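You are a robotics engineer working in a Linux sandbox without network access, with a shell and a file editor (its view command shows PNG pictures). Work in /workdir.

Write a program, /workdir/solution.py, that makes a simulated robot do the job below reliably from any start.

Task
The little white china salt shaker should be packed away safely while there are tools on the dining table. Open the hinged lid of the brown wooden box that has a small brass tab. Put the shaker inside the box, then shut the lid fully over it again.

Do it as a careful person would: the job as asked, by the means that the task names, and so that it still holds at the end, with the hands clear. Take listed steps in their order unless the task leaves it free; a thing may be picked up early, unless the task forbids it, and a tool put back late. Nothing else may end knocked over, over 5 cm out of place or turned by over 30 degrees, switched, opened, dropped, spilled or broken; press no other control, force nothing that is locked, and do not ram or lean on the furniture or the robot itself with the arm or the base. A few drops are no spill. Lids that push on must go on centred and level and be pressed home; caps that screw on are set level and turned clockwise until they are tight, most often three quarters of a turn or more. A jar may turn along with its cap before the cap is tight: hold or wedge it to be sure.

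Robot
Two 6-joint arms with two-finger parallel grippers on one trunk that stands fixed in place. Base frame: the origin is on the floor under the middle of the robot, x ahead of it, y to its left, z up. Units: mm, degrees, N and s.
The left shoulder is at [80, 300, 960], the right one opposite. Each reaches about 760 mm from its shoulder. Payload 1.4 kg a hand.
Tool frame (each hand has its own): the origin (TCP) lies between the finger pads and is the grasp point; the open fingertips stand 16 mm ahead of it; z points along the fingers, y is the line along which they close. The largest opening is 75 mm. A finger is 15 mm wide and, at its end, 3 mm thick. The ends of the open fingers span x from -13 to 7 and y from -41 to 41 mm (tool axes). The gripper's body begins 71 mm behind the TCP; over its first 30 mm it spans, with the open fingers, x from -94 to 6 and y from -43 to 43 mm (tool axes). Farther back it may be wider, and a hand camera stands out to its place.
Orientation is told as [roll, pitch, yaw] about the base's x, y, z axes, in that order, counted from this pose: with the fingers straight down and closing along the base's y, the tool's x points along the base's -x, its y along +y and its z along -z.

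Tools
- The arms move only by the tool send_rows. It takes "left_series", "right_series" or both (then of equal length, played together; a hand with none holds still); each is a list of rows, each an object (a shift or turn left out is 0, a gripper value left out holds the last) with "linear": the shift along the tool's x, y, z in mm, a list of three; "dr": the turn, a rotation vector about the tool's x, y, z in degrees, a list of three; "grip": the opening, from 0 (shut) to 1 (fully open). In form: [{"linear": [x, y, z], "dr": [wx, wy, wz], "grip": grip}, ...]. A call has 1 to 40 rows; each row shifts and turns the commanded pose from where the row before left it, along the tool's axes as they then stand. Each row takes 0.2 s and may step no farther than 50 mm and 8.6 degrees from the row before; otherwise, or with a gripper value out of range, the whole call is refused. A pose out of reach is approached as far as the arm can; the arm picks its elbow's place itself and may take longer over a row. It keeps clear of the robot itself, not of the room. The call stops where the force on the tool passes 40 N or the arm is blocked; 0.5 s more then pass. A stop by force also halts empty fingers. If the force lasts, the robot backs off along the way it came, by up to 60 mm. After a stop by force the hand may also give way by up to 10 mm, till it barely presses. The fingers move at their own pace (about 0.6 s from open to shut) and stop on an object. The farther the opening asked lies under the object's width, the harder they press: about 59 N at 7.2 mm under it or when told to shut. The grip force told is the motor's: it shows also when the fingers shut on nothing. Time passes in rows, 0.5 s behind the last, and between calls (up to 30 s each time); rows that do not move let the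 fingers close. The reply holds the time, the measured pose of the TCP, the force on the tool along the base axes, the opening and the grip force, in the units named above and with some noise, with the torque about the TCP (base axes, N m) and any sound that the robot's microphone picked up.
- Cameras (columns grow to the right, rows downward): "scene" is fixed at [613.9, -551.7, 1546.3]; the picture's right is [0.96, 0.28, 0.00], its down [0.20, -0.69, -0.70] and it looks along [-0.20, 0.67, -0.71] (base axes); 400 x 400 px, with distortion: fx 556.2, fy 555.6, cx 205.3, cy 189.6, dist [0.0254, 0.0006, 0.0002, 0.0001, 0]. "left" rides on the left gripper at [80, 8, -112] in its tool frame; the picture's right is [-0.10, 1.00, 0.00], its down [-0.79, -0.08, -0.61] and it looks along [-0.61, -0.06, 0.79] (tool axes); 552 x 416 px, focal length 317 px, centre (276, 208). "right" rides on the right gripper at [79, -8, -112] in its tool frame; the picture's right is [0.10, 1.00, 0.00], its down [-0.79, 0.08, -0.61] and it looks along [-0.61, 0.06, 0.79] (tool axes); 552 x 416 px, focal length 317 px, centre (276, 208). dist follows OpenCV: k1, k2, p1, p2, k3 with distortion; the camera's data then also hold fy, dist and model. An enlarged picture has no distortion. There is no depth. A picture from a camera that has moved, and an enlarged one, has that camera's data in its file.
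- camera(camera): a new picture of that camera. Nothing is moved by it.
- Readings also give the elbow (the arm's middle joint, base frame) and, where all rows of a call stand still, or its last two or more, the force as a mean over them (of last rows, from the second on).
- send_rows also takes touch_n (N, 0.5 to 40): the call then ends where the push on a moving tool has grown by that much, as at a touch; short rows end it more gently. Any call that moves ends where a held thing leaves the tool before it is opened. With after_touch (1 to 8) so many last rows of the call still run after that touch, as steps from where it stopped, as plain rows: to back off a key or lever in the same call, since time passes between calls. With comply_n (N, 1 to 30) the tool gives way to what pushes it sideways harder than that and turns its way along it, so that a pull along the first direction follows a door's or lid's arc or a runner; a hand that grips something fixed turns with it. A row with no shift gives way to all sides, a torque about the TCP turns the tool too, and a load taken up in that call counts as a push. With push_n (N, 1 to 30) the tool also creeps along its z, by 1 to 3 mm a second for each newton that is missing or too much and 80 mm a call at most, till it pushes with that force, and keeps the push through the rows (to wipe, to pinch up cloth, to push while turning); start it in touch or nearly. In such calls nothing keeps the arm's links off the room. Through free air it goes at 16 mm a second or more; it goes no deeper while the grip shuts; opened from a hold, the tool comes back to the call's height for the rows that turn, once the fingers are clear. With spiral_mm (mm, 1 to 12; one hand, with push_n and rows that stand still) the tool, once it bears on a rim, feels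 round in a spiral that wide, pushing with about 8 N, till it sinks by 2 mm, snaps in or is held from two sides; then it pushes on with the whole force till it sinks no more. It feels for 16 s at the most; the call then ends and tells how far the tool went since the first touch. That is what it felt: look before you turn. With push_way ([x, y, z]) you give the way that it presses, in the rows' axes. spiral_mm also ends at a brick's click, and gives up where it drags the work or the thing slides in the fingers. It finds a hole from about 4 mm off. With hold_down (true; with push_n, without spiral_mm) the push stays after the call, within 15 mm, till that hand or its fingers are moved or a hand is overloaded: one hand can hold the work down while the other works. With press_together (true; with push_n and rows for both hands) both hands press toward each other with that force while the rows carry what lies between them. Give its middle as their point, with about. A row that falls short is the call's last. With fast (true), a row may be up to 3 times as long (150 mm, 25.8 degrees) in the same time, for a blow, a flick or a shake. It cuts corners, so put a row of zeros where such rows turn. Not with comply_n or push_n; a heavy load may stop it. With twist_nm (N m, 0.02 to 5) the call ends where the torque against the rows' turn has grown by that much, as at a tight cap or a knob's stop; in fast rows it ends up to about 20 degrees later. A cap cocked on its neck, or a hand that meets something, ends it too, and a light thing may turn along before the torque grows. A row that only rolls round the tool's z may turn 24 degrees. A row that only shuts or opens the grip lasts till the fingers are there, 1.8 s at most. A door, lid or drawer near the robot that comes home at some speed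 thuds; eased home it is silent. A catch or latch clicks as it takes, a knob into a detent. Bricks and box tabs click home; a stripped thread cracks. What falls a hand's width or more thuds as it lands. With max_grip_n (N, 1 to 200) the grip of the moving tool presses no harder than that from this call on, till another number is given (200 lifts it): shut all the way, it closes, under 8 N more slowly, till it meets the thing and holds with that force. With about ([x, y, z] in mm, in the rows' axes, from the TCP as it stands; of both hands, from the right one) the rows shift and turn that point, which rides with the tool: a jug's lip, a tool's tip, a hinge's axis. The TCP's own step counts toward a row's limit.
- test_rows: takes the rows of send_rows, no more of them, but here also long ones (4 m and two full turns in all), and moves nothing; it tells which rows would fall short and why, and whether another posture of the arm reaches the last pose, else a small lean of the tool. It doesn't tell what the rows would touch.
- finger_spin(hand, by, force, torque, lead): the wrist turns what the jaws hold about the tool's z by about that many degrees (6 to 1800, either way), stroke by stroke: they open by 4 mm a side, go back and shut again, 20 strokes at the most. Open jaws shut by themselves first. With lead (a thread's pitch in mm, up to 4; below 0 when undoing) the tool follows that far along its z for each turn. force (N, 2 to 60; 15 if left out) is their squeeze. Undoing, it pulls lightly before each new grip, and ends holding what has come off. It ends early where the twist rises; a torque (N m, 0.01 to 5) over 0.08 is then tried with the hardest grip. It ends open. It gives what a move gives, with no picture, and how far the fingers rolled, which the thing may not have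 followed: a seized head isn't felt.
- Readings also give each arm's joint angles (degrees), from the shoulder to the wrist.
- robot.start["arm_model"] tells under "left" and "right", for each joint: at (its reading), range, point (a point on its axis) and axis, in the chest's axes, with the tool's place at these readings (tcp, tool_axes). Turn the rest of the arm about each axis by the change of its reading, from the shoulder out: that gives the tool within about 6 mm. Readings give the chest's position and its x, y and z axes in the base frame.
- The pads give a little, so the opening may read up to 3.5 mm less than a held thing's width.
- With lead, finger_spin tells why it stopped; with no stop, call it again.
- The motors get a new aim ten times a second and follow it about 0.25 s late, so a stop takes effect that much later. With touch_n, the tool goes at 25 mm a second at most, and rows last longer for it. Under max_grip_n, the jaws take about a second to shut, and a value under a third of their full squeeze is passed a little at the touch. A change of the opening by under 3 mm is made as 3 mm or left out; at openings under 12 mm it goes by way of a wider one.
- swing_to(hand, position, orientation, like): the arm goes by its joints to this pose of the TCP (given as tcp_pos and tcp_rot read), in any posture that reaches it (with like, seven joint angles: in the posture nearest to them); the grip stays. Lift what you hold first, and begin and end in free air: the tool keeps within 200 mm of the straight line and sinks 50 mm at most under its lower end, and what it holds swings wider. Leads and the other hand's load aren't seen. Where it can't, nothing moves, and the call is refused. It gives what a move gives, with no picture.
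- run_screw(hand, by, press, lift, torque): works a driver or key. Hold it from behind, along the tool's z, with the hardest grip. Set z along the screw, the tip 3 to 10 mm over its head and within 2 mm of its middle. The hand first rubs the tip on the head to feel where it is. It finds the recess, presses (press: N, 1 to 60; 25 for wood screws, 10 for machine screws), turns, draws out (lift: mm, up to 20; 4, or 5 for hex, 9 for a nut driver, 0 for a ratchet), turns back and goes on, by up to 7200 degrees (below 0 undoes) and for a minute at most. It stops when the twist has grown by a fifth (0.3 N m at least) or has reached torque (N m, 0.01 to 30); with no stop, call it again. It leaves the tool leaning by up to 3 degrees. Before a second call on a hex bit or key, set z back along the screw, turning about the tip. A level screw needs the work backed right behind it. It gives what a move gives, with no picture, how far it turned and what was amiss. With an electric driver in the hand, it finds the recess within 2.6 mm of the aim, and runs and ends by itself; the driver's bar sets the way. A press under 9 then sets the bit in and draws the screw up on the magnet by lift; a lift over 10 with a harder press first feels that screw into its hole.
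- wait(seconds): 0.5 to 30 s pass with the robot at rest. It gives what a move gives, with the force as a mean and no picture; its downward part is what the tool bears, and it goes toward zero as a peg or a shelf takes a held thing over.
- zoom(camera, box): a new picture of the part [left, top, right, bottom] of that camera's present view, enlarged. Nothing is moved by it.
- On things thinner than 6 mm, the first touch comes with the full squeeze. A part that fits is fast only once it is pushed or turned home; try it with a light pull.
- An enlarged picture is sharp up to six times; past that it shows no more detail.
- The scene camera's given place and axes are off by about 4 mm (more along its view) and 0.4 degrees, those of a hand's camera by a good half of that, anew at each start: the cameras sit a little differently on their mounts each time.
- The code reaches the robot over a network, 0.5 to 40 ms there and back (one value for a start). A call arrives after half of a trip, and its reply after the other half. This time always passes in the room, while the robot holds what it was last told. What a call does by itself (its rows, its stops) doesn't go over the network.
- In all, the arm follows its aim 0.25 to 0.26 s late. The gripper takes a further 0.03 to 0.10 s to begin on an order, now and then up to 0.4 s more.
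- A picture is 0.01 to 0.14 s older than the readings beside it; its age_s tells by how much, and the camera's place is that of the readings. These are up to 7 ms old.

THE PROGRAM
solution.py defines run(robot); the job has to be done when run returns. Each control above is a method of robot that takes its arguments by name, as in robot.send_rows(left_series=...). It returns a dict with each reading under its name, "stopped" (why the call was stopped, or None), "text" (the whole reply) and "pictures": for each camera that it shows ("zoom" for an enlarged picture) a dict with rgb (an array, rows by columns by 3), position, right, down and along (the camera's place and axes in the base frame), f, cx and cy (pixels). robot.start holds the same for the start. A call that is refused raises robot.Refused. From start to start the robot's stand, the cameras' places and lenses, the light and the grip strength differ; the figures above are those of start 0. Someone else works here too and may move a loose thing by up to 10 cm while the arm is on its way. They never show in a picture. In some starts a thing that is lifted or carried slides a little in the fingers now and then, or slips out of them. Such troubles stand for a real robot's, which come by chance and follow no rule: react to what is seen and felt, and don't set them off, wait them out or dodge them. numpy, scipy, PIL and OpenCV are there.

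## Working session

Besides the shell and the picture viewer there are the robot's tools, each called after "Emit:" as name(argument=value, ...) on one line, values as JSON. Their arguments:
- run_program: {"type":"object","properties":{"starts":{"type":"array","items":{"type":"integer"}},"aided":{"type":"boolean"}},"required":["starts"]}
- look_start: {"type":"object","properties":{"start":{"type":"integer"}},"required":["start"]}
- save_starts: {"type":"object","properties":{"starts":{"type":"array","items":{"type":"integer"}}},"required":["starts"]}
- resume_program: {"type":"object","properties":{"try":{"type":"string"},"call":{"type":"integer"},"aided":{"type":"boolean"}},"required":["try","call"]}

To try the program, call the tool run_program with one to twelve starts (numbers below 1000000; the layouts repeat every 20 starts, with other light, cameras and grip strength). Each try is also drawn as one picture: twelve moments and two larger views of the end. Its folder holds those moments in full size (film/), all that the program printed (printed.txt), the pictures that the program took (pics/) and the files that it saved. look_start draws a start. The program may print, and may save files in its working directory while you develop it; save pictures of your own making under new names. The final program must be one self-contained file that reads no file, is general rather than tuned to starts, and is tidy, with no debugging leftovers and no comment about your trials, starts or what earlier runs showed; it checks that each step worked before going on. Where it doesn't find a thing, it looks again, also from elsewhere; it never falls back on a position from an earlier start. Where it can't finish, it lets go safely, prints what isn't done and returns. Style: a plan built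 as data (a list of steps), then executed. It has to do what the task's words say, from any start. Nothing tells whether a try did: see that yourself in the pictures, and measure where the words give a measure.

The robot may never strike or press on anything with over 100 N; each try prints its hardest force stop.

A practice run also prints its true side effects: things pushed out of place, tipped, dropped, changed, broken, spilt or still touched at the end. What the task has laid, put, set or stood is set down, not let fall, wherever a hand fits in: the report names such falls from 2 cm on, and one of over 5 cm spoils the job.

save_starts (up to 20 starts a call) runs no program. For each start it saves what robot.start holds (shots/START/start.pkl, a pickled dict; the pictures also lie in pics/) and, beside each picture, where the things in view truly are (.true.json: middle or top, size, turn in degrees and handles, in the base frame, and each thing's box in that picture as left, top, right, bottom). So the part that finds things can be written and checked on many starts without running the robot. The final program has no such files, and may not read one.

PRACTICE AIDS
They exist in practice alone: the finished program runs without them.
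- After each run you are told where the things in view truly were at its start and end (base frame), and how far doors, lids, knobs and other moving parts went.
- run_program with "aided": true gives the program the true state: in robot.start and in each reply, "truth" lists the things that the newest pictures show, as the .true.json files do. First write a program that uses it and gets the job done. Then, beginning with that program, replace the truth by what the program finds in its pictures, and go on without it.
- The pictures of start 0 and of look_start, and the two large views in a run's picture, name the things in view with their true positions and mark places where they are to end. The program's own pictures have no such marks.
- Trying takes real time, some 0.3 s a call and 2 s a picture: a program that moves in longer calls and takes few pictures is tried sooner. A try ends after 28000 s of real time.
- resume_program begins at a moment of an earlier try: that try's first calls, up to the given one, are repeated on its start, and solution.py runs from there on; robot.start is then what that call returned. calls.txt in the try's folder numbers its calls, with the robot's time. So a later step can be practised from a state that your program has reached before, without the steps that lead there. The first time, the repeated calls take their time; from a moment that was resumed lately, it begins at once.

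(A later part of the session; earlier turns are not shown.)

```bash
cd /workdir && ls && ls parts dev | head -100 && wc -l parts/*.py && cat dev/build.sh && cat dev/tr.sh
```

```text
dev
parts
pics
runs
shots
solution.py
start0
dev:
band.py
base.py
body.py
build.sh
cal_box.py
cam.py
chair.py
chair2.py
colstat.py
e1.py
e1a.py
e2.py
e2a.py
e2b.py
e2c.py
e2d.py
e2e.py
e2f.py
e2res.pkl
e2res2.pkl
e3.py
e3a.py
e4.py
e4a.py
e5.py
e6.py
e7.py
e8.py
e9.py
elbow.py
find_test.py
fing.py
fing2.py
first_sight.py
fit0.py
fits.py
fs2.py
fs3.py
heldpos.py
inside.py
inside_views.py
kin.py
lib.py
m.png
m88.png
mk_e10.py
mk_e11.py
mk_e12.py
mk_e13.py
mk_resume.py
mk_slip.py
mk_slip2.py
mk_thud.py
mk_thud2.py
mkviews.py
mont.py
moves.py
ortho.py
ov0.png
ov1.png
overview.py
ovl.py
parts_012
parts_016
parts_025
parts_029
parts_035
parts_036
parts_037
parts_052
parts_057
parts_058
parts_061
plan_test.py
q1.py
reach.py
reach2.py
reachmap.py
replay.py
resume.py
room3.py
room4.py
room5.py
rt.py
shares.py
shares2.py
shk.py
spy.py
sub.py
summ.py
t1.py
t2.py
tr.sh
trace.py
z1.py

parts:
10_geometry.py
20_shapes.py
  134 parts/10_geometry.py
  182 parts/20_shapes.py
  181 parts/30_vision.py
  136 parts/40_belief.py
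  122 parts/45_search.py
  136 parts/50_arm.py
  161 parts/60_planning.py
  521 parts/70_job.py
   61 parts/80_plan.py
 1634 total
#!/bin/bash
# build.sh [extra files]: concatenates parts (and dev extras) into solution.py
cd /workdir
python3 - "$@" <<'P'
import sys,glob
fs=sorted(glob.glob('parts/*.py'))+sys.argv[1:]
open('solution.py','w').write('\n\n\n'.join(open(f).read().strip('\n') for f in fs)+'\n')
P
python3 -c "exec(open('/workdir/solution.py').read())"
#!/bin/bash
# tr.sh RUN FROM [N]: compact trace from a step on
sed -n "/== $2/,\$p" /workdir/runs/$1*/trace.txt | grep -vE "see_lid|see_box" | sed -E 's/ d \[[^]]*\]//; s/ +\| L[-0-9]+ box\[[^]]*\] y[-0-9]+//; s/ +/ /g' | cut -c1-170 | head -${3:-60}
```

```bash
cd /workdir && cat parts/50_arm.py parts/70_job.py
```

```text
# ---------------------------------------------------------------- arms

FULL_OPENING = 75.0
FULL_SQUEEZE = 200.0
FRICTION_LAG = np.array([0.22, 0.8, 0.42, 0.33, 0.22, 0.22])  # degrees by which a moving joint trails its aim
MISS_WEIGHT = np.array([1, 1, 1, 0.8, 0.8, 0.8])
SETTLING_ROWS = 4


class Arm:
    """Moves one hand by its believed true pose and takes pictures with its camera."""

    def __init__(self, robot, side, belief):
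        self.robot, self.side, self.belief = robot, side, belief
        self.chain = Chain(robot.start, side)
        self.angles, self.lag = self.chain.home, np.zeros(6)
        self.take(robot.start)
        self.mount = self.told_mount = inv(self.tool()) @ told_camera(robot.start["pictures"][side])
        self.parking = shifted(self.tool(), [-20, 40 if side == "right" else -40, 100])

    def take(self, reply):
        """Takes over the readings of a reply."""
        def reading(name):
            return np.array(reply[f"{self.side}_{name}"], float)

        axes = Rotation.from_euler("xyz", reading("tcp_rot"), degrees=True).as_matrix() @ FINGERS_DOWN
        before = self.chain.forward(self.angles)
        read = pose(axes, reading("tcp_pos"))
        self.angles = self.chain.solve(read, reading("joint angles")[Chain.JOINTS], free=True)[0]
        self.opening, self.squeeze = float(reading("gripper_width")), float(reading("gripper_force"))
        kept = np.exp(-np.linalg.norm(difference(before, read) * [1, 1, 1, 3, 3, 3]) / 400)
        self.belief[f"{self.side} tool"] *= kept
        self.belief.fade(f"{self.side} tool", kept, TOOL_ERROR * np.sqrt(1 - kept ** 2))

    def tool(self, belief=None):
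        """Where the tool truly is."""
        belief = belief or self.belief
        return self.chain.forward(self.angles + belief[f"{self.side} joints"]) @ nudge(belief[f"{self.side} tool"])

    def camera(self, belief=None):
        return self.tool(belief) @ self.mount

    def angles_for(self, goal, near=None):
        """The joint readings that put the tool truly at this pose, and by how much they miss it."""
        return self.chain.solve(goal @ inv(nudge(self.belief[f"{self.side} tool"])),
                                self.angles if near is None else near, self.belief[f"{self.side} joints"])

    def waypoints(self, goals, pace):
        """Joint readings, one for each row, on straight lines through these true poses."""
        start, path = self.tool(), [self.angles]
        for goal in goals:
            count = steps_between(start, goal, pace)
            for share in np.arange(1, count + 1) / count:
                path.append(self.angles_for(between(start, goal, share), path[-1])[0])
            start = goal
        return path[1:]

    def correction(self, goal):
        """Joint changes toward a nearby pose; joints that would have to turn back against their friction are spared."""
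        jacobian = self.chain.motion(self.angles + self.belief[f"{self.side} joints"])[1] * MISS_WEIGHT[:, None]
        miss, options = difference(self.tool(), goal) * MISS_WEIGHT, []
        for used in grid(*[[0, 1]] * 6):
            part = jacobian * used
            step = np.linalg.solve(part.T @ part + 0.3 * np.eye(6), part.T @ miss)
            backlash = used * (np.sign(step) * FRICTION_LAG - self.lag)
            options.append((np.sum((part @ step - miss) ** 2) + np.sum((0.15 * jacobian * backlash) ** 2), step))
        return min(options, key=lambda option: option[0])[1]

    def follow(self, path, opening=None):
        """Passes through joint readings, leading each joint by its lag, and settles. False if the arm was stopped."""
        start, lag = self.angles, self.lag
        aims, rows = [start + lag], []
        for angles, step in zip(path, np.diff([start, *path], axis=0)):
            lag = lag + ramp(np.abs(step), 0.01, 0.05) * (np.sign(step) * FRICTION_LAG - lag)
            aims.append(angles + lag)
        for a, b in itertools.pairwise(map(self.chain.forward, aims)):
            count = steps_between(a, b, 45)
            for k in range(count):
                step = difference(np.eye(4), inv(between(a, b, k / count)) @ between(a, b, (k + 1) / count))
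                rows.append({"linear": step[:3].tolist(), "dr": step[3:].tolist()})
        if opening is not None:
            rows[0]["grip"] = opening / FULL_OPENING
        rows += [{"linear": [0, 0, 0]}] * SETTLING_ROWS
        for first in range(0, len(rows), 40):
            reply = self.robot.send_rows(**{f"{self.side}_series": rows[first:first + 40]})
            if reply["stopped"]:
                break
        self.take(reply)
        stuck = np.abs(self.angles - start) < 0.1
        self.lag = np.where(stuck, np.clip(aims[-1] - self.angles, -FRICTION_LAG, FRICTION_LAG), lag)
        if reply["stopped"]:
            self.lag = np.zeros(6)
        return not reply["stopped"]

    def miss(self, goal):
        return np.linalg.norm(difference(self.tool(), goal) * MISS_WEIGHT)

    def move(self, *goals, pace=30, within=None, opening=None):
        """Goes through these poses and, if asked, corrects until the last is met within so many mm."""
        nearly_there = within and opening is None and max(map(self.miss, goals)) < 4.5
        free = nearly_there or self.follow(self.waypoints(goals, pace), opening)
        for _ in range(4 if within else 0):
            before, miss = self.tool(), self.miss(goals[-1])
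            if not free or miss <= within:
                break
            free = self.follow([self.angles + self.correction(goals[-1])])
            if miss > 4.5 and self.miss(before) < 0.25 * miss:  # something is in the way
                break
        return free

    def grip(self, opening, force=FULL_SQUEEZE):
        rows = [{"grip": opening / FULL_OPENING}]
        self.take(self.robot.send_rows(**{f"{self.side}_series": rows}, max_grip_n=force))

    def rest(self, seconds):
        self.take(self.robot.wait(seconds=seconds))

    def look(self):
        """A picture from the hand's camera, with the hand itself ruled out."""
        view = View(self.robot.camera(camera=self.side)["pictures"][self.side], self.camera)
        for part in hand_parts(self.opening):
            view.hide(apply(inv(self.mount), part))
        return view

    def calibrate(self):
        """Finds the camera's place on the hand from the fingertips in its picture."""
        view = self.look()
        view.free[3:-3, 3:-3] = 1
        view.cloth[:] = 0
        doubt = np.diag([3, 3, 3, 0.3, 0.3, 0.3]) ** 2
        fix, _, share = fit_outline(
            view, lambda s: finger_outline(inv(self.told_mount @ nudge(s)), self.opening), np.zeros(6), doubt)
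        if share > 0.6:
            self.mount = self.told_mount @ nudge(fix)
        return share > 0.6

# ---------------------------------------------------------------- the job

TAB_OPENING = 30.0
TAB_CAGE = 12.0
LID_ANGLES = [0, 20, 40, 60, 80, 98]
LID_CORNER = pose(place=[25, 0, -55])  # from the tab, in the tool's frame
PLAIN_SIGHT = 105
CARRYING_SQUEEZE = 5.0
LIFTING_SQUEEZE = 12.0
HOVER_PACE = 5.0
PASSING_HEADING = 5.0
BOX_FRONT = np.array([-5, -100, 0])
TIGHT_STRIP = np.array([[-65, -69, 0], [75, -50, 20]])  # so near the box's front the fingers can't take the shaker
CAP = pose(place=[0, 0, 68])
CAP_WIDTHS = 28.3, 31.5
STANDING_DOUBT = [6, 6, 0.3, 0.2, 0.2, 0.1]
LYING_DOUBT = [6, 6, 1, 1.5, 1.5, 12]
HELD_DOUBTS = [2, 0.7, 3, 1, 5, 0.1], [4, 1, 7, 5, 10, 0.1]

# Where a hand looks from: (heading, tilt, roll) and place, in the base frame for the room, else in the box's frame.
ROOM_LOOKOUTS = [((25, 20, 0), [400, -170, 1040]), ((0, 25, 0), [400, -230, 1060]), ((45, 25, 0), [420, -60, 1060])]
SHUT_LOOKOUTS = [((25, 75, 90), [-170, -30, 200]), ((22, 82, 90), [-105, -70, 160])]
OPEN_LOOKOUTS = [((22, 38, 0), [-120, -40, 165]), ((35, 45, 0), [-150, 50, 160]), ((5, 35, 0), [-140, -60, 190])]
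INSIDE_LOOKOUTS = [((25, 35, 90), [-60, -10, 200]), ((25, 30, 90), [-20, -15, 215])]
LEFT_LOOKOUTS = [((-35, 35, 0), [-160, 220, 210]), ((-25, 35, 0), [-150, 170, 190])]


class Trouble(Exception):
    """A step didn't go as it should."""


def expect(condition, trouble):
    if not condition:
        raise Trouble(trouble)


class Job:
    def __init__(self, robot):
        self.robot, self.belief, self.cloth = robot, Belief(), Cloth()
        self.arms = {side: Arm(robot, side, self.belief) for side in ("left", "right")}
        self.arm = None
        self.box = "lost"  # or "sighted" from afar, "placed" by a hand's camera, "moved" from there
        self.shaker = "lost"  # or "standing", "lying", "held", "inside"
        self.held = None  # the held shaker's frame in the tool's frame
        self.stands = []  # the places on the table where the shaker was seen standing

    # ---- seeing

    def scene(self, point=None, size=240.0):
        """A picture from the scene camera, enlarged round a point if one is given."""
        view = View(self.robot.camera(camera="scene")["pictures"]["scene"])
        if point is None:
            return view
        local = apply(inv(view.camera(self.belief)), point)
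        half = size / 2 * view.f / local[2]
        middle = np.clip(view.pixels(local), half, np.array(view.free.shape[::-1]) - half)
        box = [int(value) for value in (*(middle - half), *(middle + half))]
        return View(self.robot.zoom(camera="scene", box=box)["pictures"]["zoom"])

    def adopt_best(self, fits, enough):
        """Adopts the best of these (belief, share of the outline found) if that share is enough."""
        fits = [fit for fit in fits if fit[1] > enough]
        if fits:
            self.belief.adopt(max(fits, key=lambda fit: fit[1])[0])
        return bool(fits)

    def see_box(self, view):
        """Refines the box and its lid where they are expected."""
        wider = self.belief.copy()
        wider.loosen("box", [5, 5, 3])
        wider.loosen("lid", [6])
        return (self.adopt_best([self.belief.fit_box(view)], 0.6) or self.adopt_best([wider.fit_box(view)], 0.73))

    def see_lid(self, view):
        """Looks for the lid at any angle on the box where it is expected."""
        guesses = [self.belief.copy() for _ in LID_ANGLES]
        for guess, angle in zip(guesses, LID_ANGLES):
            guess.reset("lid", angle, [7 if angle else 1])
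        return self.adopt_best([guess.fit_box(view) for guess in guesses], 0.7)

    def search_box(self, view, least_in_sight=0):
        """Looks for the box all over the view, however its lid stands."""
        near = self.box != "lost"
        for x, y, yaw in [self.belief["box"]] * (self.box == "sighted") + list(box_candidates(view, self.belief, near)):
            fits = []
            for turn, angle in grid([0], LID_ANGLES) if near else grid([0, 180], LID_ANGLES[::5]):
                guess = self.belief.copy()
                guess.reset("box", [x, y, yaw + turn], [9, 9, 6])
                guess.reset("lid", angle, [7 if angle else 0.5])
                guess.pin("box", view.camera)
                fits.append(guess.fit_box(view))
            if self.adopt_best([fit for fit in fits if fit[0].box_in_sight(view) > least_in_sight], 0.72):
                return True
        return False

    def see_shaker(self, view):
        """Refines the shaker where it is expected."""
        return self.adopt_best([self.belief.fit_shaker(view)], 0.6)

    def search_shaker(self, view, enlarge=False):
        """Looks for the shaker anywhere in the view, standing or lying, and notes where it is."""
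        near, fits = self.belief.shaker()[:3, 3] if self.stands else None, []
        for lying in (False, True):
            for frame in shaker_candidates(view, self.belief, near, lying):
                guess = self.belief.copy()
                guess.put_shaker(frame, LYING_DOUBT if lying else STANDING_DOUBT)
                guess.pin("shaker", view.camera)
                shown = self.scene(apply(frame, 38 * UP)) if enlarge else view
                found, share = guess.fit_shaker(shown)
                fits.append((found, share * (found.shaker_in_sight(shown) > (60 if enlarge else 35))))
                if fits[-1][1] > 0.75:
                    break
            if any(share > 0.75 for _, share in fits):
                break
        if not self.adopt_best(fits, 0.65):
            return False
        self.shaker = "standing" if self.belief.shaker()[2, 2] > 0.9 else "lying"
        if self.shaker == "standing":
            self.stands.append(self.belief["shaker"][:2])
        return True

    def see_held(self, view):
        """Refines how the shaker hangs in the fingers, and rules it out of the view."""
        to_camera, box = inv(self.arm.mount), inv(self.arm.camera()) @ self.belief.box()

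        def held(fix):
            return self.held @ CAP @ nudge(fix) @ inv(CAP)

        for spread in HELD_DOUBTS:
            fix, _, share = fit_outline(view, lambda fix: shaker_outline(to_camera @ held(fix), box, self.belief.lid),
                                        np.zeros(6), np.diag(spread) ** 2)
            if share > 0.6:
                self.held = held(fix)
            if not share <= 0.6 or self.cap_is_gripped():
                break
        view.hide(apply(to_camera @ self.held, SHAKER_HULL))

    def feel_held(self):
        """Makes sure that the shaker is still between the fingers."""
        arm = self.arm
        for _ in range(4):
            if arm.opening > 20 and arm.squeeze < CARRYING_SQUEEZE / 2:
                arm.rest(1.0)
        if arm.opening < 23:
            below = apply(arm.tool(), [0, 0, 0]) * [1, 1, 0] + self.belief.table * UP
            self.belief.put_shaker(pose(place=below), STANDING_DOUBT)
            self.shaker = "lost"
            arm.move(shifted(arm.tool(), max(10, self.belief.table + 150 - arm.tool()[2, 3]) * UP), pace=15)
            arm.grip(SHAKER_APPROACH)
            raise Trouble("the shaker slipped out of the fingers")

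    def look(self):
        """A picture from the hand, by which what it holds is refined."""
        view = self.arm.look()
        if self.shaker == "held":
            self.see_held(view)
        return view

    def glance(self):
        """A picture from the hand, by which the box is refined too; where it should show plainly, it has to."""
        view = self.look()
        fit = self.belief.fit_box(view)
        if self.adopt_best([fit], 0.62):
            self.cloth.note(view, self.belief)
        elif fit[1] < 0.55 and self.box == "placed" and self.belief.box_in_sight(view) > PLAIN_SIGHT:
            self.watch_box(view)
        return view

    def watch_box(self, view=None):
        """Refines the box by a picture from the hand, and makes sure that it and its lid are where they should be."""
        if not (self.see_box(view or self.look()) or self.see_box(self.scene())):
            self.box = "moved"
            raise Trouble("the box or its lid isn't where it should be")

    # ---- moving

    def go(self, *goals, **how):
< truncated lines 314-322 >
...n np.vstack([cloud, apply(self.held, SHAKER_HULL)]) if self.shaker == "held" else cloud

    def travel(self, goal, opening=None, room=22, **how):
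        """Goes through the air to a pose, round the box and the shaker."""
        others = [(self.belief.box(), CLUTTER)]
        if self.stands and self.shaker != "held":
            others.append((self.belief.shaker(), [SHAKER_HULL.min(0), SHAKER_HULL.max(0)]))
        search = self.arm, goal, air_vias(self.arm.tool(), goal), self.moving_points(opening)
        route = find_route(*search, room, others) or find_route(*search, room / 3, others)
        if not route:
            self.go(shifted(self.arm.tool(), 35 * UP), pace=8)
            raise Trouble("no free way for the hand")
        self.go(*route, opening=opening, **how)

    def lookouts(self, places, opening=None):
        """Goes to each of these places round the box in turn, or as near as the arm reaches, and yields there."""
        for turn, place in places:
            goals = [shifted(self.belief.box() @ pose(aimed(*turn), place), [-back, 0, 0]) for back in (0, 20, 50, 90)]
            goal = next((goal for goal in goals if spare_reach(self.arm, goal) > 0), None)
            if goal is not None:
                self.travel(goal, opening)
                yield

    def use(self, side):
        """Parks the other hand; raises this one and finds its camera's place, if that is still to do."""
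        if self.arm is self.arms[side]:
            return
        if self.arm:
            self.withdraw()
        arm = self.arm = self.arms[side]
        if arm.mount is arm.told_mount:
            self.go(arm.parking, opening=TAB_OPENING)
            for opening in (45, 20):
                if not arm.calibrate():
                    arm.grip(opening)
                else:
                    break

    def withdraw(self):
        self.travel(self.arm.parking)

    # ---- finding

    def find_box(self):
        def views():
            yield self.scene()
            for turn, place in ROOM_LOOKOUTS:
                self.go(pose(aimed(*turn), place))
                yield self.look()
                yield self.scene()

        expect(any(self.search_box(view) for view in views()), "the box isn't in sight")
        self.box = "sighted"
        self.belief.note_home()

    def trace_box(self):
        """Looks for the box from where the hand is, so that the hand can find its way round it."""
        if not self.search_box(self.look(), PLAIN_SIGHT):
            self.search_box(self.scene())
        self.box = "sighted"

    def survey(self):
        """Looks at the whole box from the hand and finds it and its lid's angle afresh."""
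        for _ in self.lookouts(SHUT_LOOKOUTS[:1] * int(self.belief.lid < 45) + OPEN_LOOKOUTS):
            view = self.look()
            if not (self.box == "placed" and self.see_lid(view)):
                if not self.search_box(view, PLAIN_SIGHT):
                    continue
                self.box = "placed"
                self.see_box(self.scene())
            self.cloth.note(view, self.belief)
            return
        self.box = "lost"
        raise Trouble("the box isn't where it was")

    def shaker_is_inside(self):
        if any(white_in_box(self.glance(), self.belief) for _ in self.lookouts(INSIDE_LOOKOUTS)):
            self.shaker = "inside"
        return self.shaker == "inside"

    def find_shaker(self):
        if self.belief.lid > 60 and self.shaker_is_inside():
            return
        expect(any(self.search_shaker(self.glance()) or self.search_shaker(self.scene(), enlarge=True)
                   for _ in self.lookouts(OPEN_LOOKOUTS, FULL_OPENING)), "the shaker isn't in sight")

    # ---- the lid

    def take_tab(self, offset=np.eye(4)):
        """Closes the fingers loosely round the tab, or at an offset from it; returns how they slant to the lid."""
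        arm, belief = self.arm, self.belief
        for _ in self.lookouts(SHUT_LOOKOUTS[1:] * int(belief.lid < 45), TAB_OPENING):
            self.watch_box()
        headings = choose_tab_headings(arm)
        self.travel(tab_clear_pose(belief, belief.lid, headings) @ offset, TAB_OPENING, within=3)
        for share in (0.5, 0):
            self.watch_box()
            self.go(tab_clear_pose(belief, belief.lid, headings, share) @ offset, pace=6, within=2)
        self.watch_box()
        self.go(tab_pose(belief, belief.lid, headings) @ offset, pace=4, within=2)
        arm.grip(TAB_CAGE)
        return headings

    def swing_lid(self, stops):
        """Leads the lid by its tab through these angles, following it with the camera, and lets go of it."""
        arm, belief = self.arm, self.belief
        headings = self.take_tab()
        angle, way = belief.lid, np.sign(stops[-1] - belief.lid)
        try:
            for stop in [stop for stop in stops if way * (stop - angle) > 3]:
                arc = [tab_pose(belief, step, headings) for step in np.linspace(angle, stop, 4)[1:]]
                if stop > 0:
                    self.go(*arc, pace=12, within=4)
                else:  # a pinched lid lands softly
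                    arm.grip(0, CARRYING_SQUEEZE)
                    self.go(*arc, pace=1.5)
                angle = np.clip(stop, 0, LID_OPEN)
                belief.reset("lid", angle, [2])
                belief.loosen("box", [0.7, 0.7, 0.5])
                self.watch_box()
        except Trouble:
            self.box = "moved"
            raise
        finally:
            arm.grip(TAB_OPENING)
            arm.move(tab_pose(belief, angle, headings), tab_clear_pose(belief, angle, headings), pace=8)
            belief.loosen("lid", [2])

    def open_lid(self):
        self.swing_lid([7, 20, 35, 50, 65, 80, 92, LID_OPEN + 1])

    def shut_lid(self):
        self.swing_lid([90, 77, 62, 47, 32, 18, 7, -3])

    def lid_is_open(self):
        self.survey()
        return self.belief.lid > LID_WIDE

    def lid_is_shut(self):
        self.survey()
        return self.belief.lid < LID_SHUT

    # ---- a box that was pushed away

    def box_has_strayed(self):
        shift = self.belief["box"] - self.belief["home"]
        return np.linalg.norm(shift[:2]) > 25 or abs(shift[2]) > 15

    def slide_box(self):
        """Slides the box back to where it first stood, by its tab or, if the lid stands up, by the lid's corner."""
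        arm, belief = self.arm, self.belief
        offset = LID_CORNER if belief.lid > 45 else np.eye(4)
        headings = self.take_tab(offset)
        arm.grip(0)
        hold = inv(belief.box()) @ arm.tool()
        belief["box"] = belief["home"]
        belief.loosen("box", [5, 5, 4])
        try:
            self.go(belief.box() @ hold, pace=4)
        except Trouble:
            self.box = "moved"
            raise
        finally:
            arm.grip(TAB_OPENING)
            arm.move(arm.tool() @ inv(tab_pose(belief, belief.lid, headings) @ offset)
                     @ tab_clear_pose(belief, belief.lid, headings) @ offset, pace=8)

    def box_is_home(self):
        self.survey()
        return not self.box_has_strayed()

    # ---- the shaker

    def grasp_for_box(self):
        arm = self.arms["right"]
        return choose_grasp(arm, lambda tilt: choose_set_down(arm, inv(cap_pose(np.eye(4), 0, tilt)))[1])

    def shaker_has_strayed(self):
        """Whether the shaker has been moved to where the right hand can't take it."""
        return (self.shaker == "standing" and np.linalg.norm(self.belief["shaker"][:2] - self.stands[0]) > 20
                and not self.grasp_for_box())

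    def close_in(self, grasp):
        """Brings the open fingers round the standing shaker's cap, looking at it on the way."""
        belief, planned = self.belief, self.belief["shaker"][:2]

        def short_of_cap(back):
            return cap_pose(belief.shaker(), *grasp) @ pose(place=[0, 0, -back])

        self.travel(short_of_cap(105), SHAKER_APPROACH)
        for back in (65, 35, 12, 0, 0):
            view, retreat = self.glance(), short_of_cap(max(back, 70))
            belief.loosen("shaker", [1.5, 1.5, 0, 0, 0, 0])
            if not (back < 65 and self.see_shaker(view) or self.search_shaker(view) or self.see_shaker(view)):
                self.shaker = "lost"
            if (self.shaker != "standing" or np.linalg.norm(belief["shaker"][:2] - planned) > 20
                    or spare_reach(self.arm, short_of_cap(0)) < -2):
                self.go(retreat, pace=15)
                raise Trouble("the shaker isn't where it was")
            self.go(short_of_cap(back), pace=10 if back else 4, within=3 if back else 1.8)

    def held_attitude(self):
        """The heading and tilt of the fingers in the held shaker's frame."""
        x, y, z = inv(self.held)[:3, 2]
        return np.degrees([np.arctan2(y, x), np.arccos(-z)])

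    def cap_is_gripped(self):
        """Whether the pads lie on the cap's side, not on its upper rim or on the shoulder below it."""
        seated = inv(self.held)[2, 3] < seat_height(self.held_attitude()[1]) + 3
        return seated and CAP_WIDTHS[0] < self.arm.opening < CAP_WIDTHS[1]

    def check_hold(self):
        """Stands the shaker down to take it anew if it has slid in the fingers."""
        self.glance()
        if not self.cap_is_gripped():
            self.stand_aside()
            raise Trouble("the shaker slid in the fingers")

    def lift_shaker(self, grasp):
        """Takes the standing shaker gently by its cap and lifts it just off the table."""
        arm, belief = self.arm, self.belief
        if not grasp:
            self.shaker = "lost"
            raise Trouble("the shaker is out of reach")
        self.close_in(grasp)
        arm.grip(0, LIFTING_SQUEEZE)
        self.stands.append(belief["shaker"][:2])
        self.held = inv(arm.tool()) @ pose(rot([0, 0, grasp[0]]), belief.shaker()[:3, 3])
        self.shaker = "held"
        self.feel_held()
        self.glance()
        if not self.cap_is_gripped():
            self.shaker = "standing"
            arm.grip(SHAKER_APPROACH)
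            self.go(arm.tool() @ pose(place=[0, 0, -50]), pace=10)
            raise Trouble("the fingers didn't meet the cap squarely")
        arm.grip(0, CARRYING_SQUEEZE)
        self.go(shifted(arm.tool(), SHAKER_HOVER * UP), pace=4, within=3)
        self.check_hold()

    def over(self, spot, height):
        """The tool with the held shaker so high over a spot."""
        return shifted(spot @ inv(self.held), height * UP)

    def hover_to(self, spot):
        """Carries the shaker close over the table to a spot, where the way is bare; tells whether it did."""
        arm, belief, goal = self.arm, self.belief, self.over(spot, SHAKER_HOVER)
        avoided = [(belief.box() @ lid_frame(belief.lid), LID + [[-5], [5]]), (belief.box(), TIGHT_STRIP)]
        route = (spare_reach(arm, goal) > 0
                 and find_route(arm, goal, corner_vias(belief, goal), self.moving_points(), 6, avoided))
        if not (route and self.cloth.is_bare_along([(tool @ self.held)[:3, 3] for tool in [arm.tool(), *route]])):
            return False
        self.go(*route, pace=HOVER_PACE, within=3)
        self.stands.append(spot[:2, 3])
        return True

    def lift_over(self, spot, height, look):
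        """Lifts the shaker, as straight up as the arm's reach allows, to a height over a spot and carries it there."""
        rise = max(self.over(spot, height)[2, 3] - self.arm.tool()[2, 3], 1)
        lifts = [shifted(self.arm.tool(), [-back, 0, rise]) for back in (0, 15, 30)]
        self.arm.grip(0, LIFTING_SQUEEZE)
        self.travel(max(lifts, key=lambda lift: min(spare_reach(self.arm, lift), 3)), room=6, pace=8)
        look()
        self.travel(self.over(spot, height), room=12, pace=12, within=3)

    def set_down(self, spot, heights, look):
        """Lowers the shaker through these heights onto a spot (its frame for a belief) and lets go."""
        arm, belief = self.arm, self.belief
        for height in heights:
            look()
            self.go(self.over(spot(belief), height), pace=8, within=2.2)
        look()
        self.go(self.over(spot(belief), -2), pace=3)
        arm.grip(SHAKER_RELEASE)
        belief.put_shaker(spot(belief), STANDING_DOUBT)
        self.shaker = "lost"
        self.go(shifted(arm.tool(), 50 * UP), pace=8, within=10)

    def stand_on_table(self, place):
        askew, tilt = self.held_attitude()
        heading = choose_heading(self.arm, pose(place=[*place, self.belief.table]), tilt)[1]
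        expect(heading is not None, "no room to stand the shaker on the table")

        def spot(belief):
            return pose(rot([0, 0, heading - askew]), [*place, belief.table])

        if not self.hover_to(spot(self.belief)):
            self.lift_over(spot(self.belief), SHAKER_LIFT, self.glance)
        self.set_down(spot, [8], self.glance)

    def stand_aside(self):
        """Stands the shaker on the latest of its former places that the box has left free."""
        frames = [pose(place=[*place, self.belief.table]) for place in self.stands]
        free = [frame for frame in frames if box_distance(apply(inv(self.belief.box()) @ frame, SHAKER_HULL), 0) > 4]
        expect(free, "no room to stand the shaker on the table")
        self.stand_on_table(free[-1][:2, 3])

    def bring_shaker(self):
        """Stands the shaker back where it was first seen."""
        for _ in self.lookouts(LEFT_LOOKOUTS, SHAKER_APPROACH):
            self.glance()
        place = pose(place=[*self.stands[0], self.belief.table])
        self.lift_shaker(choose_grasp(self.arm, lambda tilt: choose_heading(self.arm, place, tilt)[0]))
        self.stand_on_table(self.stands[0])

    def shaker_is_standing(self):
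        any(self.search_shaker(self.glance()) for _ in self.lookouts(LEFT_LOOKOUTS[::-1]))
        return self.shaker == "standing"

    def pick_shaker(self):
        if self.shaker == "lying":
            self.shaker = "lost"
            raise Trouble("the shaker lies on its side")
        self.lift_shaker(self.grasp_for_box())

    def shaker_is_held(self):
        return self.shaker == "held" and self.arm.squeeze > CARRYING_SQUEEZE / 2

    def carry_shaker(self):
        """Takes the shaker round the open lid at a height from which a slip does it no harm."""
        if self.hover_to(self.belief.box() @ pose(rot([0, 0, PASSING_HEADING - self.held_attitude()[0]]), BOX_FRONT)):
            self.check_hold()

    def put_shaker(self):
        spot, _ = choose_set_down(self.arm, self.held)
        if spot is None:
            self.stand_aside()
            raise Trouble("the shaker hung askew in the fingers")
        self.lift_over(self.belief.box() @ spot, CROSSING_HEIGHT, self.check_hold)
        self.set_down(lambda belief: belief.box() @ spot, (60, 25, 8), self.watch_box)

    def let_go(self):
        """Stands down what is held and parks the hand."""
        if self.shaker == "held":
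            self.stand_aside()
        self.withdraw()
```

```bash
cd /workdir && dev/tr.sh 063_start166 "pick up the shaker" 70; cat parts/80_plan.py
```

```text
== pick up the shaker 304s
 choose_grasp (np.float64(-10.0), 55)
 mv41 r n1 c1 inNone [436. 114. 884.4] e [ 1.7 -0.5 1.2] 0.8d w60.4 f0.1 
 fit34 glance sh 0.88 n170 s2 |
 fit35 search_shaker sh 0.84 n69 s5 |
 mv43 r n1 c1 in3 [473.4 107.3 864. ] e [-1.7 1.3 -1. ] 0.7d w60.4 f0.0 
 fit36 glance sh 0.82 n182 s2 |
 fit37 see_shaker sh 0.88 n76 s2 |
 mv45 r n1 c1 in3 [497.8 102.9 845.3] e [0. 0.4 0.5] 0.3d w60.4 f0.1 
 fit38 glance sh 0.83 n124 s1 |
 fit39 see_shaker sh 0.91 n92 s1 |
 mv47 r n1 c1 in3 [518.1 99.6 834. ] e [-0.3 0.6 -1.1] 0.2d w60.4 f0.1 
 fit40 glance sh 0.83 n133 s1 |
 fit41 see_shaker sh 0.85 n106 s0 |
 mv49 r n1 c1 in1.8 [527.2 99.4 826. ] e [ 0.4 -0.8 0.1] 0.2d w60.4 f0.0 
 fit42 glance sh 0.85 n102 s0 |
 fit43 see_shaker sh 0.85 n115 s0 |
 mv50 r n1 c0 in1.8 [527.3 99.3 826.1] e [ 0.4 -0.8 0. ] 0.3d w60.4 f0.0 
 grip51 0 -> 29.0 f14.0
 fit44 see_held sh 0.65 n90 s3 |
 held [-1.6 1.8 70.6] tilt 54 w29.0
 fit45 glance sh 0.87 n135 s0 |
 grip53 0 -> 29.0 f7.4
 mv55 r n1 c2 in3 [528.3 101.2 843.7] e [ 1.1 -0.4 -3.6] 0.7d w24.4 f21.5 STOP stopped in row 5 (right hand): the held thing left the tool; the commanded pose is now the 
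TROUBLE the hand was stopped on its way
== carry the shaker to the box's front 379s
 bare True [[531.0, 101.0], [482.0, 57.0], [475.0, 40.0], [474.0, -118.0], [502.0, -156.0], [570.0, -156.0]]
 mv57 r n5 c2 in3 [ 531.5 -152.2 836.7] e [37. -2.5 4.2] 0.6d w0.0 f21.2 STOP stopped in row 32 (right hand): the held thing left the tool; the commanded pose is now the 
 mv58 r n1 c1 inNone [ 531. -153.1 906.9] e [0.5 0.9 0.4] 0.1d w0.0 f21.0 
 grip59 60.0 -> 59.7 f0.1
TROUBLE the shaker slipped out of the fingers
== find the shaker 427s
 mv60 r n1 c1 inNone [517.2 -65.9 954.4] e [-1.6 -0.3 2.9] 0.6d w59.7 f0.1 
 fit46 glance sh 0.69 n307 s33 |
 mv62 r n1 c1 inNone [558.1 -73.8 972.9] e [-0.4 2. -1. ] 0.3d w59.7 f0.1 
 fit47 glance sh 0.83 n234 s3 |
 mv64 r n1 c1 inNone [459.1 -94.8 924.2] e [-0.6 -3.2 -1.9] 1.1d w74.6 f0.1 
 fit48 glance sh 0.80 n276 s5 |
 fit49 search_shaker sh 0.35 n63 s21 |
 fit50 search_shaker sh 0.66 n42 s2 |
 fit51 search_shaker sh 0.21 n77 s14 |
 fit52 search_shaker sh 0.16 n47 s1 |
 fit53 search_shaker sh 0.10 n27 s0 |
 fit54 search_shaker sh nan n6 s0 |
 choose_grasp (np.float64(30.0), 55)
== pick up the shaker 459s
 choose_grasp (np.float64(30.0), 55)
 mv66 r n1 c1 inNone [ 424.7 -187.9 888.3] e [-1.5 0.8 -1.9] 0.4d w59.7 f0.0 
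 fit55 glance sh 0.70 n260 s1 |
 fit56 search_shaker sh 0.63 n66 s0 |
 fit57 search_shaker sh 0.27 n59 s1 |
 fit58 search_shaker sh 0.37 n63 s1 |
 fit59 search_shaker sh 0.73 n11 s1 |
 fit60 search_shaker sh 0.03 n18 s0 |
 fit61 search_shaker sh 0.18 n32 s0 |
 fit62 see_shaker sh 0.76 n67 s1 |
 mv72 r n1 c5 in3 [ 452. -172.8 860.4] e [1.1 0.3 2.7] 1.1d w59.7 f0.0 
 fit63 glance sh 0.71 n244 s2 |
 fit64 see_shaker sh 0.78 n84 s0 |
 mv74 r n1 c1 in3 [ 474.7 -160. 844.5] e [-0.1 0.3 1.3] 0.2d w59.7 f0.0 
 fit65 glance sh 0.68 n209 s1 |
 fit66 see_shaker sh 0.86 n97 s1 |
 mv76 r n1 c1 in3 [ 490.8 -149.6 832.9] e [ 0.4 -0. -0.6] 0.2d w59.7 f0.1 
 fit67 glance sh 0.67 n198 s1 |
 fit68 see_shaker sh 0.87 n108 s0 |
 mv78 r n1 c1 in1.8 [ 500.2 -144.2 825. ] e [-0.2 -0.5 0.3] 0.2d w59.7 f0.1 
 fit69 glance sh 0.64 n198 s0 |
 fit70 see_shaker sh 0.89 n116 s1 |
 mv79 r n1 c0 in1.8 [ 500.2 -144.2 825. ] e [-0.1 -0.3 0.2] 0.1d w59.7 f0.1 
 grip80 0 -> 29.0 f13.3
# ---------------------------------------------------------------- the plan

Step = collections.namedtuple("Step", "name hand needed action check")

PLAN = [
    Step("see where the box has got to", None, lambda job: job.box == "moved",
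         Job.trace_box, None),
    Step("stand the shaker aside", None, lambda job: job.shaker == "held" and job.box != "placed",
         Job.stand_aside, None),
    Step("find the box", "right", lambda job: job.box == "lost",
         Job.find_box, None),
    Step("look at the box from close by", "right", lambda job: job.box == "sighted",
         Job.survey, None),
    Step("find the shaker", "right", lambda job: job.shaker == "lost",
         Job.find_shaker, None),
    Step("slide the box back to its place", "right", lambda job: job.shaker != "held" and job.box_has_strayed(),
         Job.slide_box, Job.box_is_home),
    Step("open the lid", "right", lambda job: job.shaker in ("standing", "lying") and job.belief.lid <= LID_WIDE,
         Job.open_lid, Job.lid_is_open),
    Step("bring the shaker within reach", "left", Job.shaker_has_strayed,
         Job.bring_shaker, Job.shaker_is_standing),
    Step("pick up the shaker", "right", lambda job: job.shaker in ("standing", "lying"),
         Job.pick_shaker, Job.shaker_is_held),
    Step("carry the shaker to the box's front", "right", lambda job: job.shaker == "held",
         Job.carry_shaker, Job.shaker_is_held),
    Step("stand the shaker in the box", "right", lambda job: job.shaker == "held",
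         Job.put_shaker, Job.shaker_is_inside),
    Step("shut the lid", "right", lambda job: job.belief.lid >= LID_SHUT,
         Job.shut_lid, Job.lid_is_shut),
    Step("withdraw the hand", "right", lambda job: True,
         Job.withdraw, None),
]
TRIES = 6

TASK = {
    "open the lid": lambda job: job.shaker == "inside" or job.belief.lid > LID_WIDE,
    "put the shaker in the box": lambda job: job.shaker == "inside",
    "shut the lid over the shaker": lambda job: job.shaker == "inside" and job.belief.lid < LID_SHUT,
    "take the hand clear": lambda job: job.arm.miss(job.arm.parking) < 40,
}


def run(robot):
    """Goes through the plan, doing the steps that are still needed, and begins it anew after a trouble."""
    job, failures = Job(robot), collections.Counter()
    while max(failures.values(), default=0) < TRIES:
        try:
            for step in PLAN:
                if step.needed(job):
                    job.use(step.hand or job.arm.side)
                    step.action(job)
                    expect(step.check is None or step.check(job), "its check failed")
            break
        except (Trouble, robot.Refused) as trouble:
            print(f"{step.name}: {trouble}")
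            failures[step.name] += 1
    else:
        with contextlib.suppress(Trouble, robot.Refused):
            job.let_go()
    undone = [part for part, is_done in TASK.items() if not is_done(job)]
    print("Not done: " + ", ".join(undone) if undone else "Done: the shaker is in the box and the lid is shut.")
```

```bash
cd /workdir && grep -n "def go" -A 12 parts/70_job.py; ls runs | grep 063; cat runs/063_start166*/calls.txt | sed -n 50,62p | cut -c1-400; ls runs/063_start166*/ runs/063_start166*/film
```

```text
177:    def go(self, *goals, **how):
178-        free = self.arm.move(*goals, **how)
179-        if self.shaker == "held":
180-            self.feel_held()
181-        expect(free, "the hand was stopped on its way")
182-
183-    def moving_points(self, opening=None):
184-        """Points on the hand and on what it holds, in the tool's frame."""
185-        cloud = hand_cloud(max(opening or 0, self.arm.opening))
186-        return np.vstack([cloud, apply(self.held, SHAKER_HULL)]) if self.shaker == "held" else cloud
187-
188-    def travel(self, goal, opening=None, room=22, **how):
189-        """Goes through the air to a pose, round the box and the shaker."""
063_start160
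063_start161
063_start162
063_start163
063_start164
063_start165
063_start166
063_start167
063_start169
063_start171
063_start173
063_start175
50 118.2 s camera
51 122.0 s send_rows
52 122.0 s camera
53 124.0 s send_rows
54 126.2 s send_rows
55 127.8 s send_rows
56 137.3 s send_rows
57 144.8 s send_rows
58 147.1 s send_rows
59 148.2 s send_rows
60 152.9 s send_rows
61 152.9 s camera
62 155.0 s send_rows
runs/063_start166/:
bare1.png
bare2.png
calls.txt
film
film.png
log.pkl
pics
printed.txt
solution.py
states.pkl
trace.txt

runs/063_start166/film:
00_0s.png
01_11s.png
02_56s.png
03_68s.png
04_88s.png
05_112s.png
06_137s.png
07_171s.png
08_201s.png
09_224s.png
10_266s.png
11_309s.png
```

```bash
cd /workdir && cat dev/inside.py; python3 dev/inside.py 063_start164 063_start165 063_start173 063_start175
```

```text
# inside.py RUN... : montage of the last look into the open box of each try
exec(open('/workdir/dev/lib.py').read())
ims=[];lab=[]
for d in [d for a in sys.argv[1:] for d in sorted(glob.glob('/workdir/runs/'+a+'*'))]:
    log,_=pickle.load(open(d+'/log.pkl','rb'))
    import re
    t=open(d+'/trace.txt').read(); i=int(re.findall(r' mv(\d+)',t[:t.index('== shut the lid')])[-1])
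    p=[o for n,k,o in log[i:] if n=='camera'][0]['pictures']['right']['rgb']
    ims.append(cv2.resize(np.uint8(255*(p/255)**.6),None,fx=.55,fy=.55,interpolation=cv2.INTER_AREA)); lab.append(d.split('/')[-1])
sheet(ims,4,labels=lab)
```

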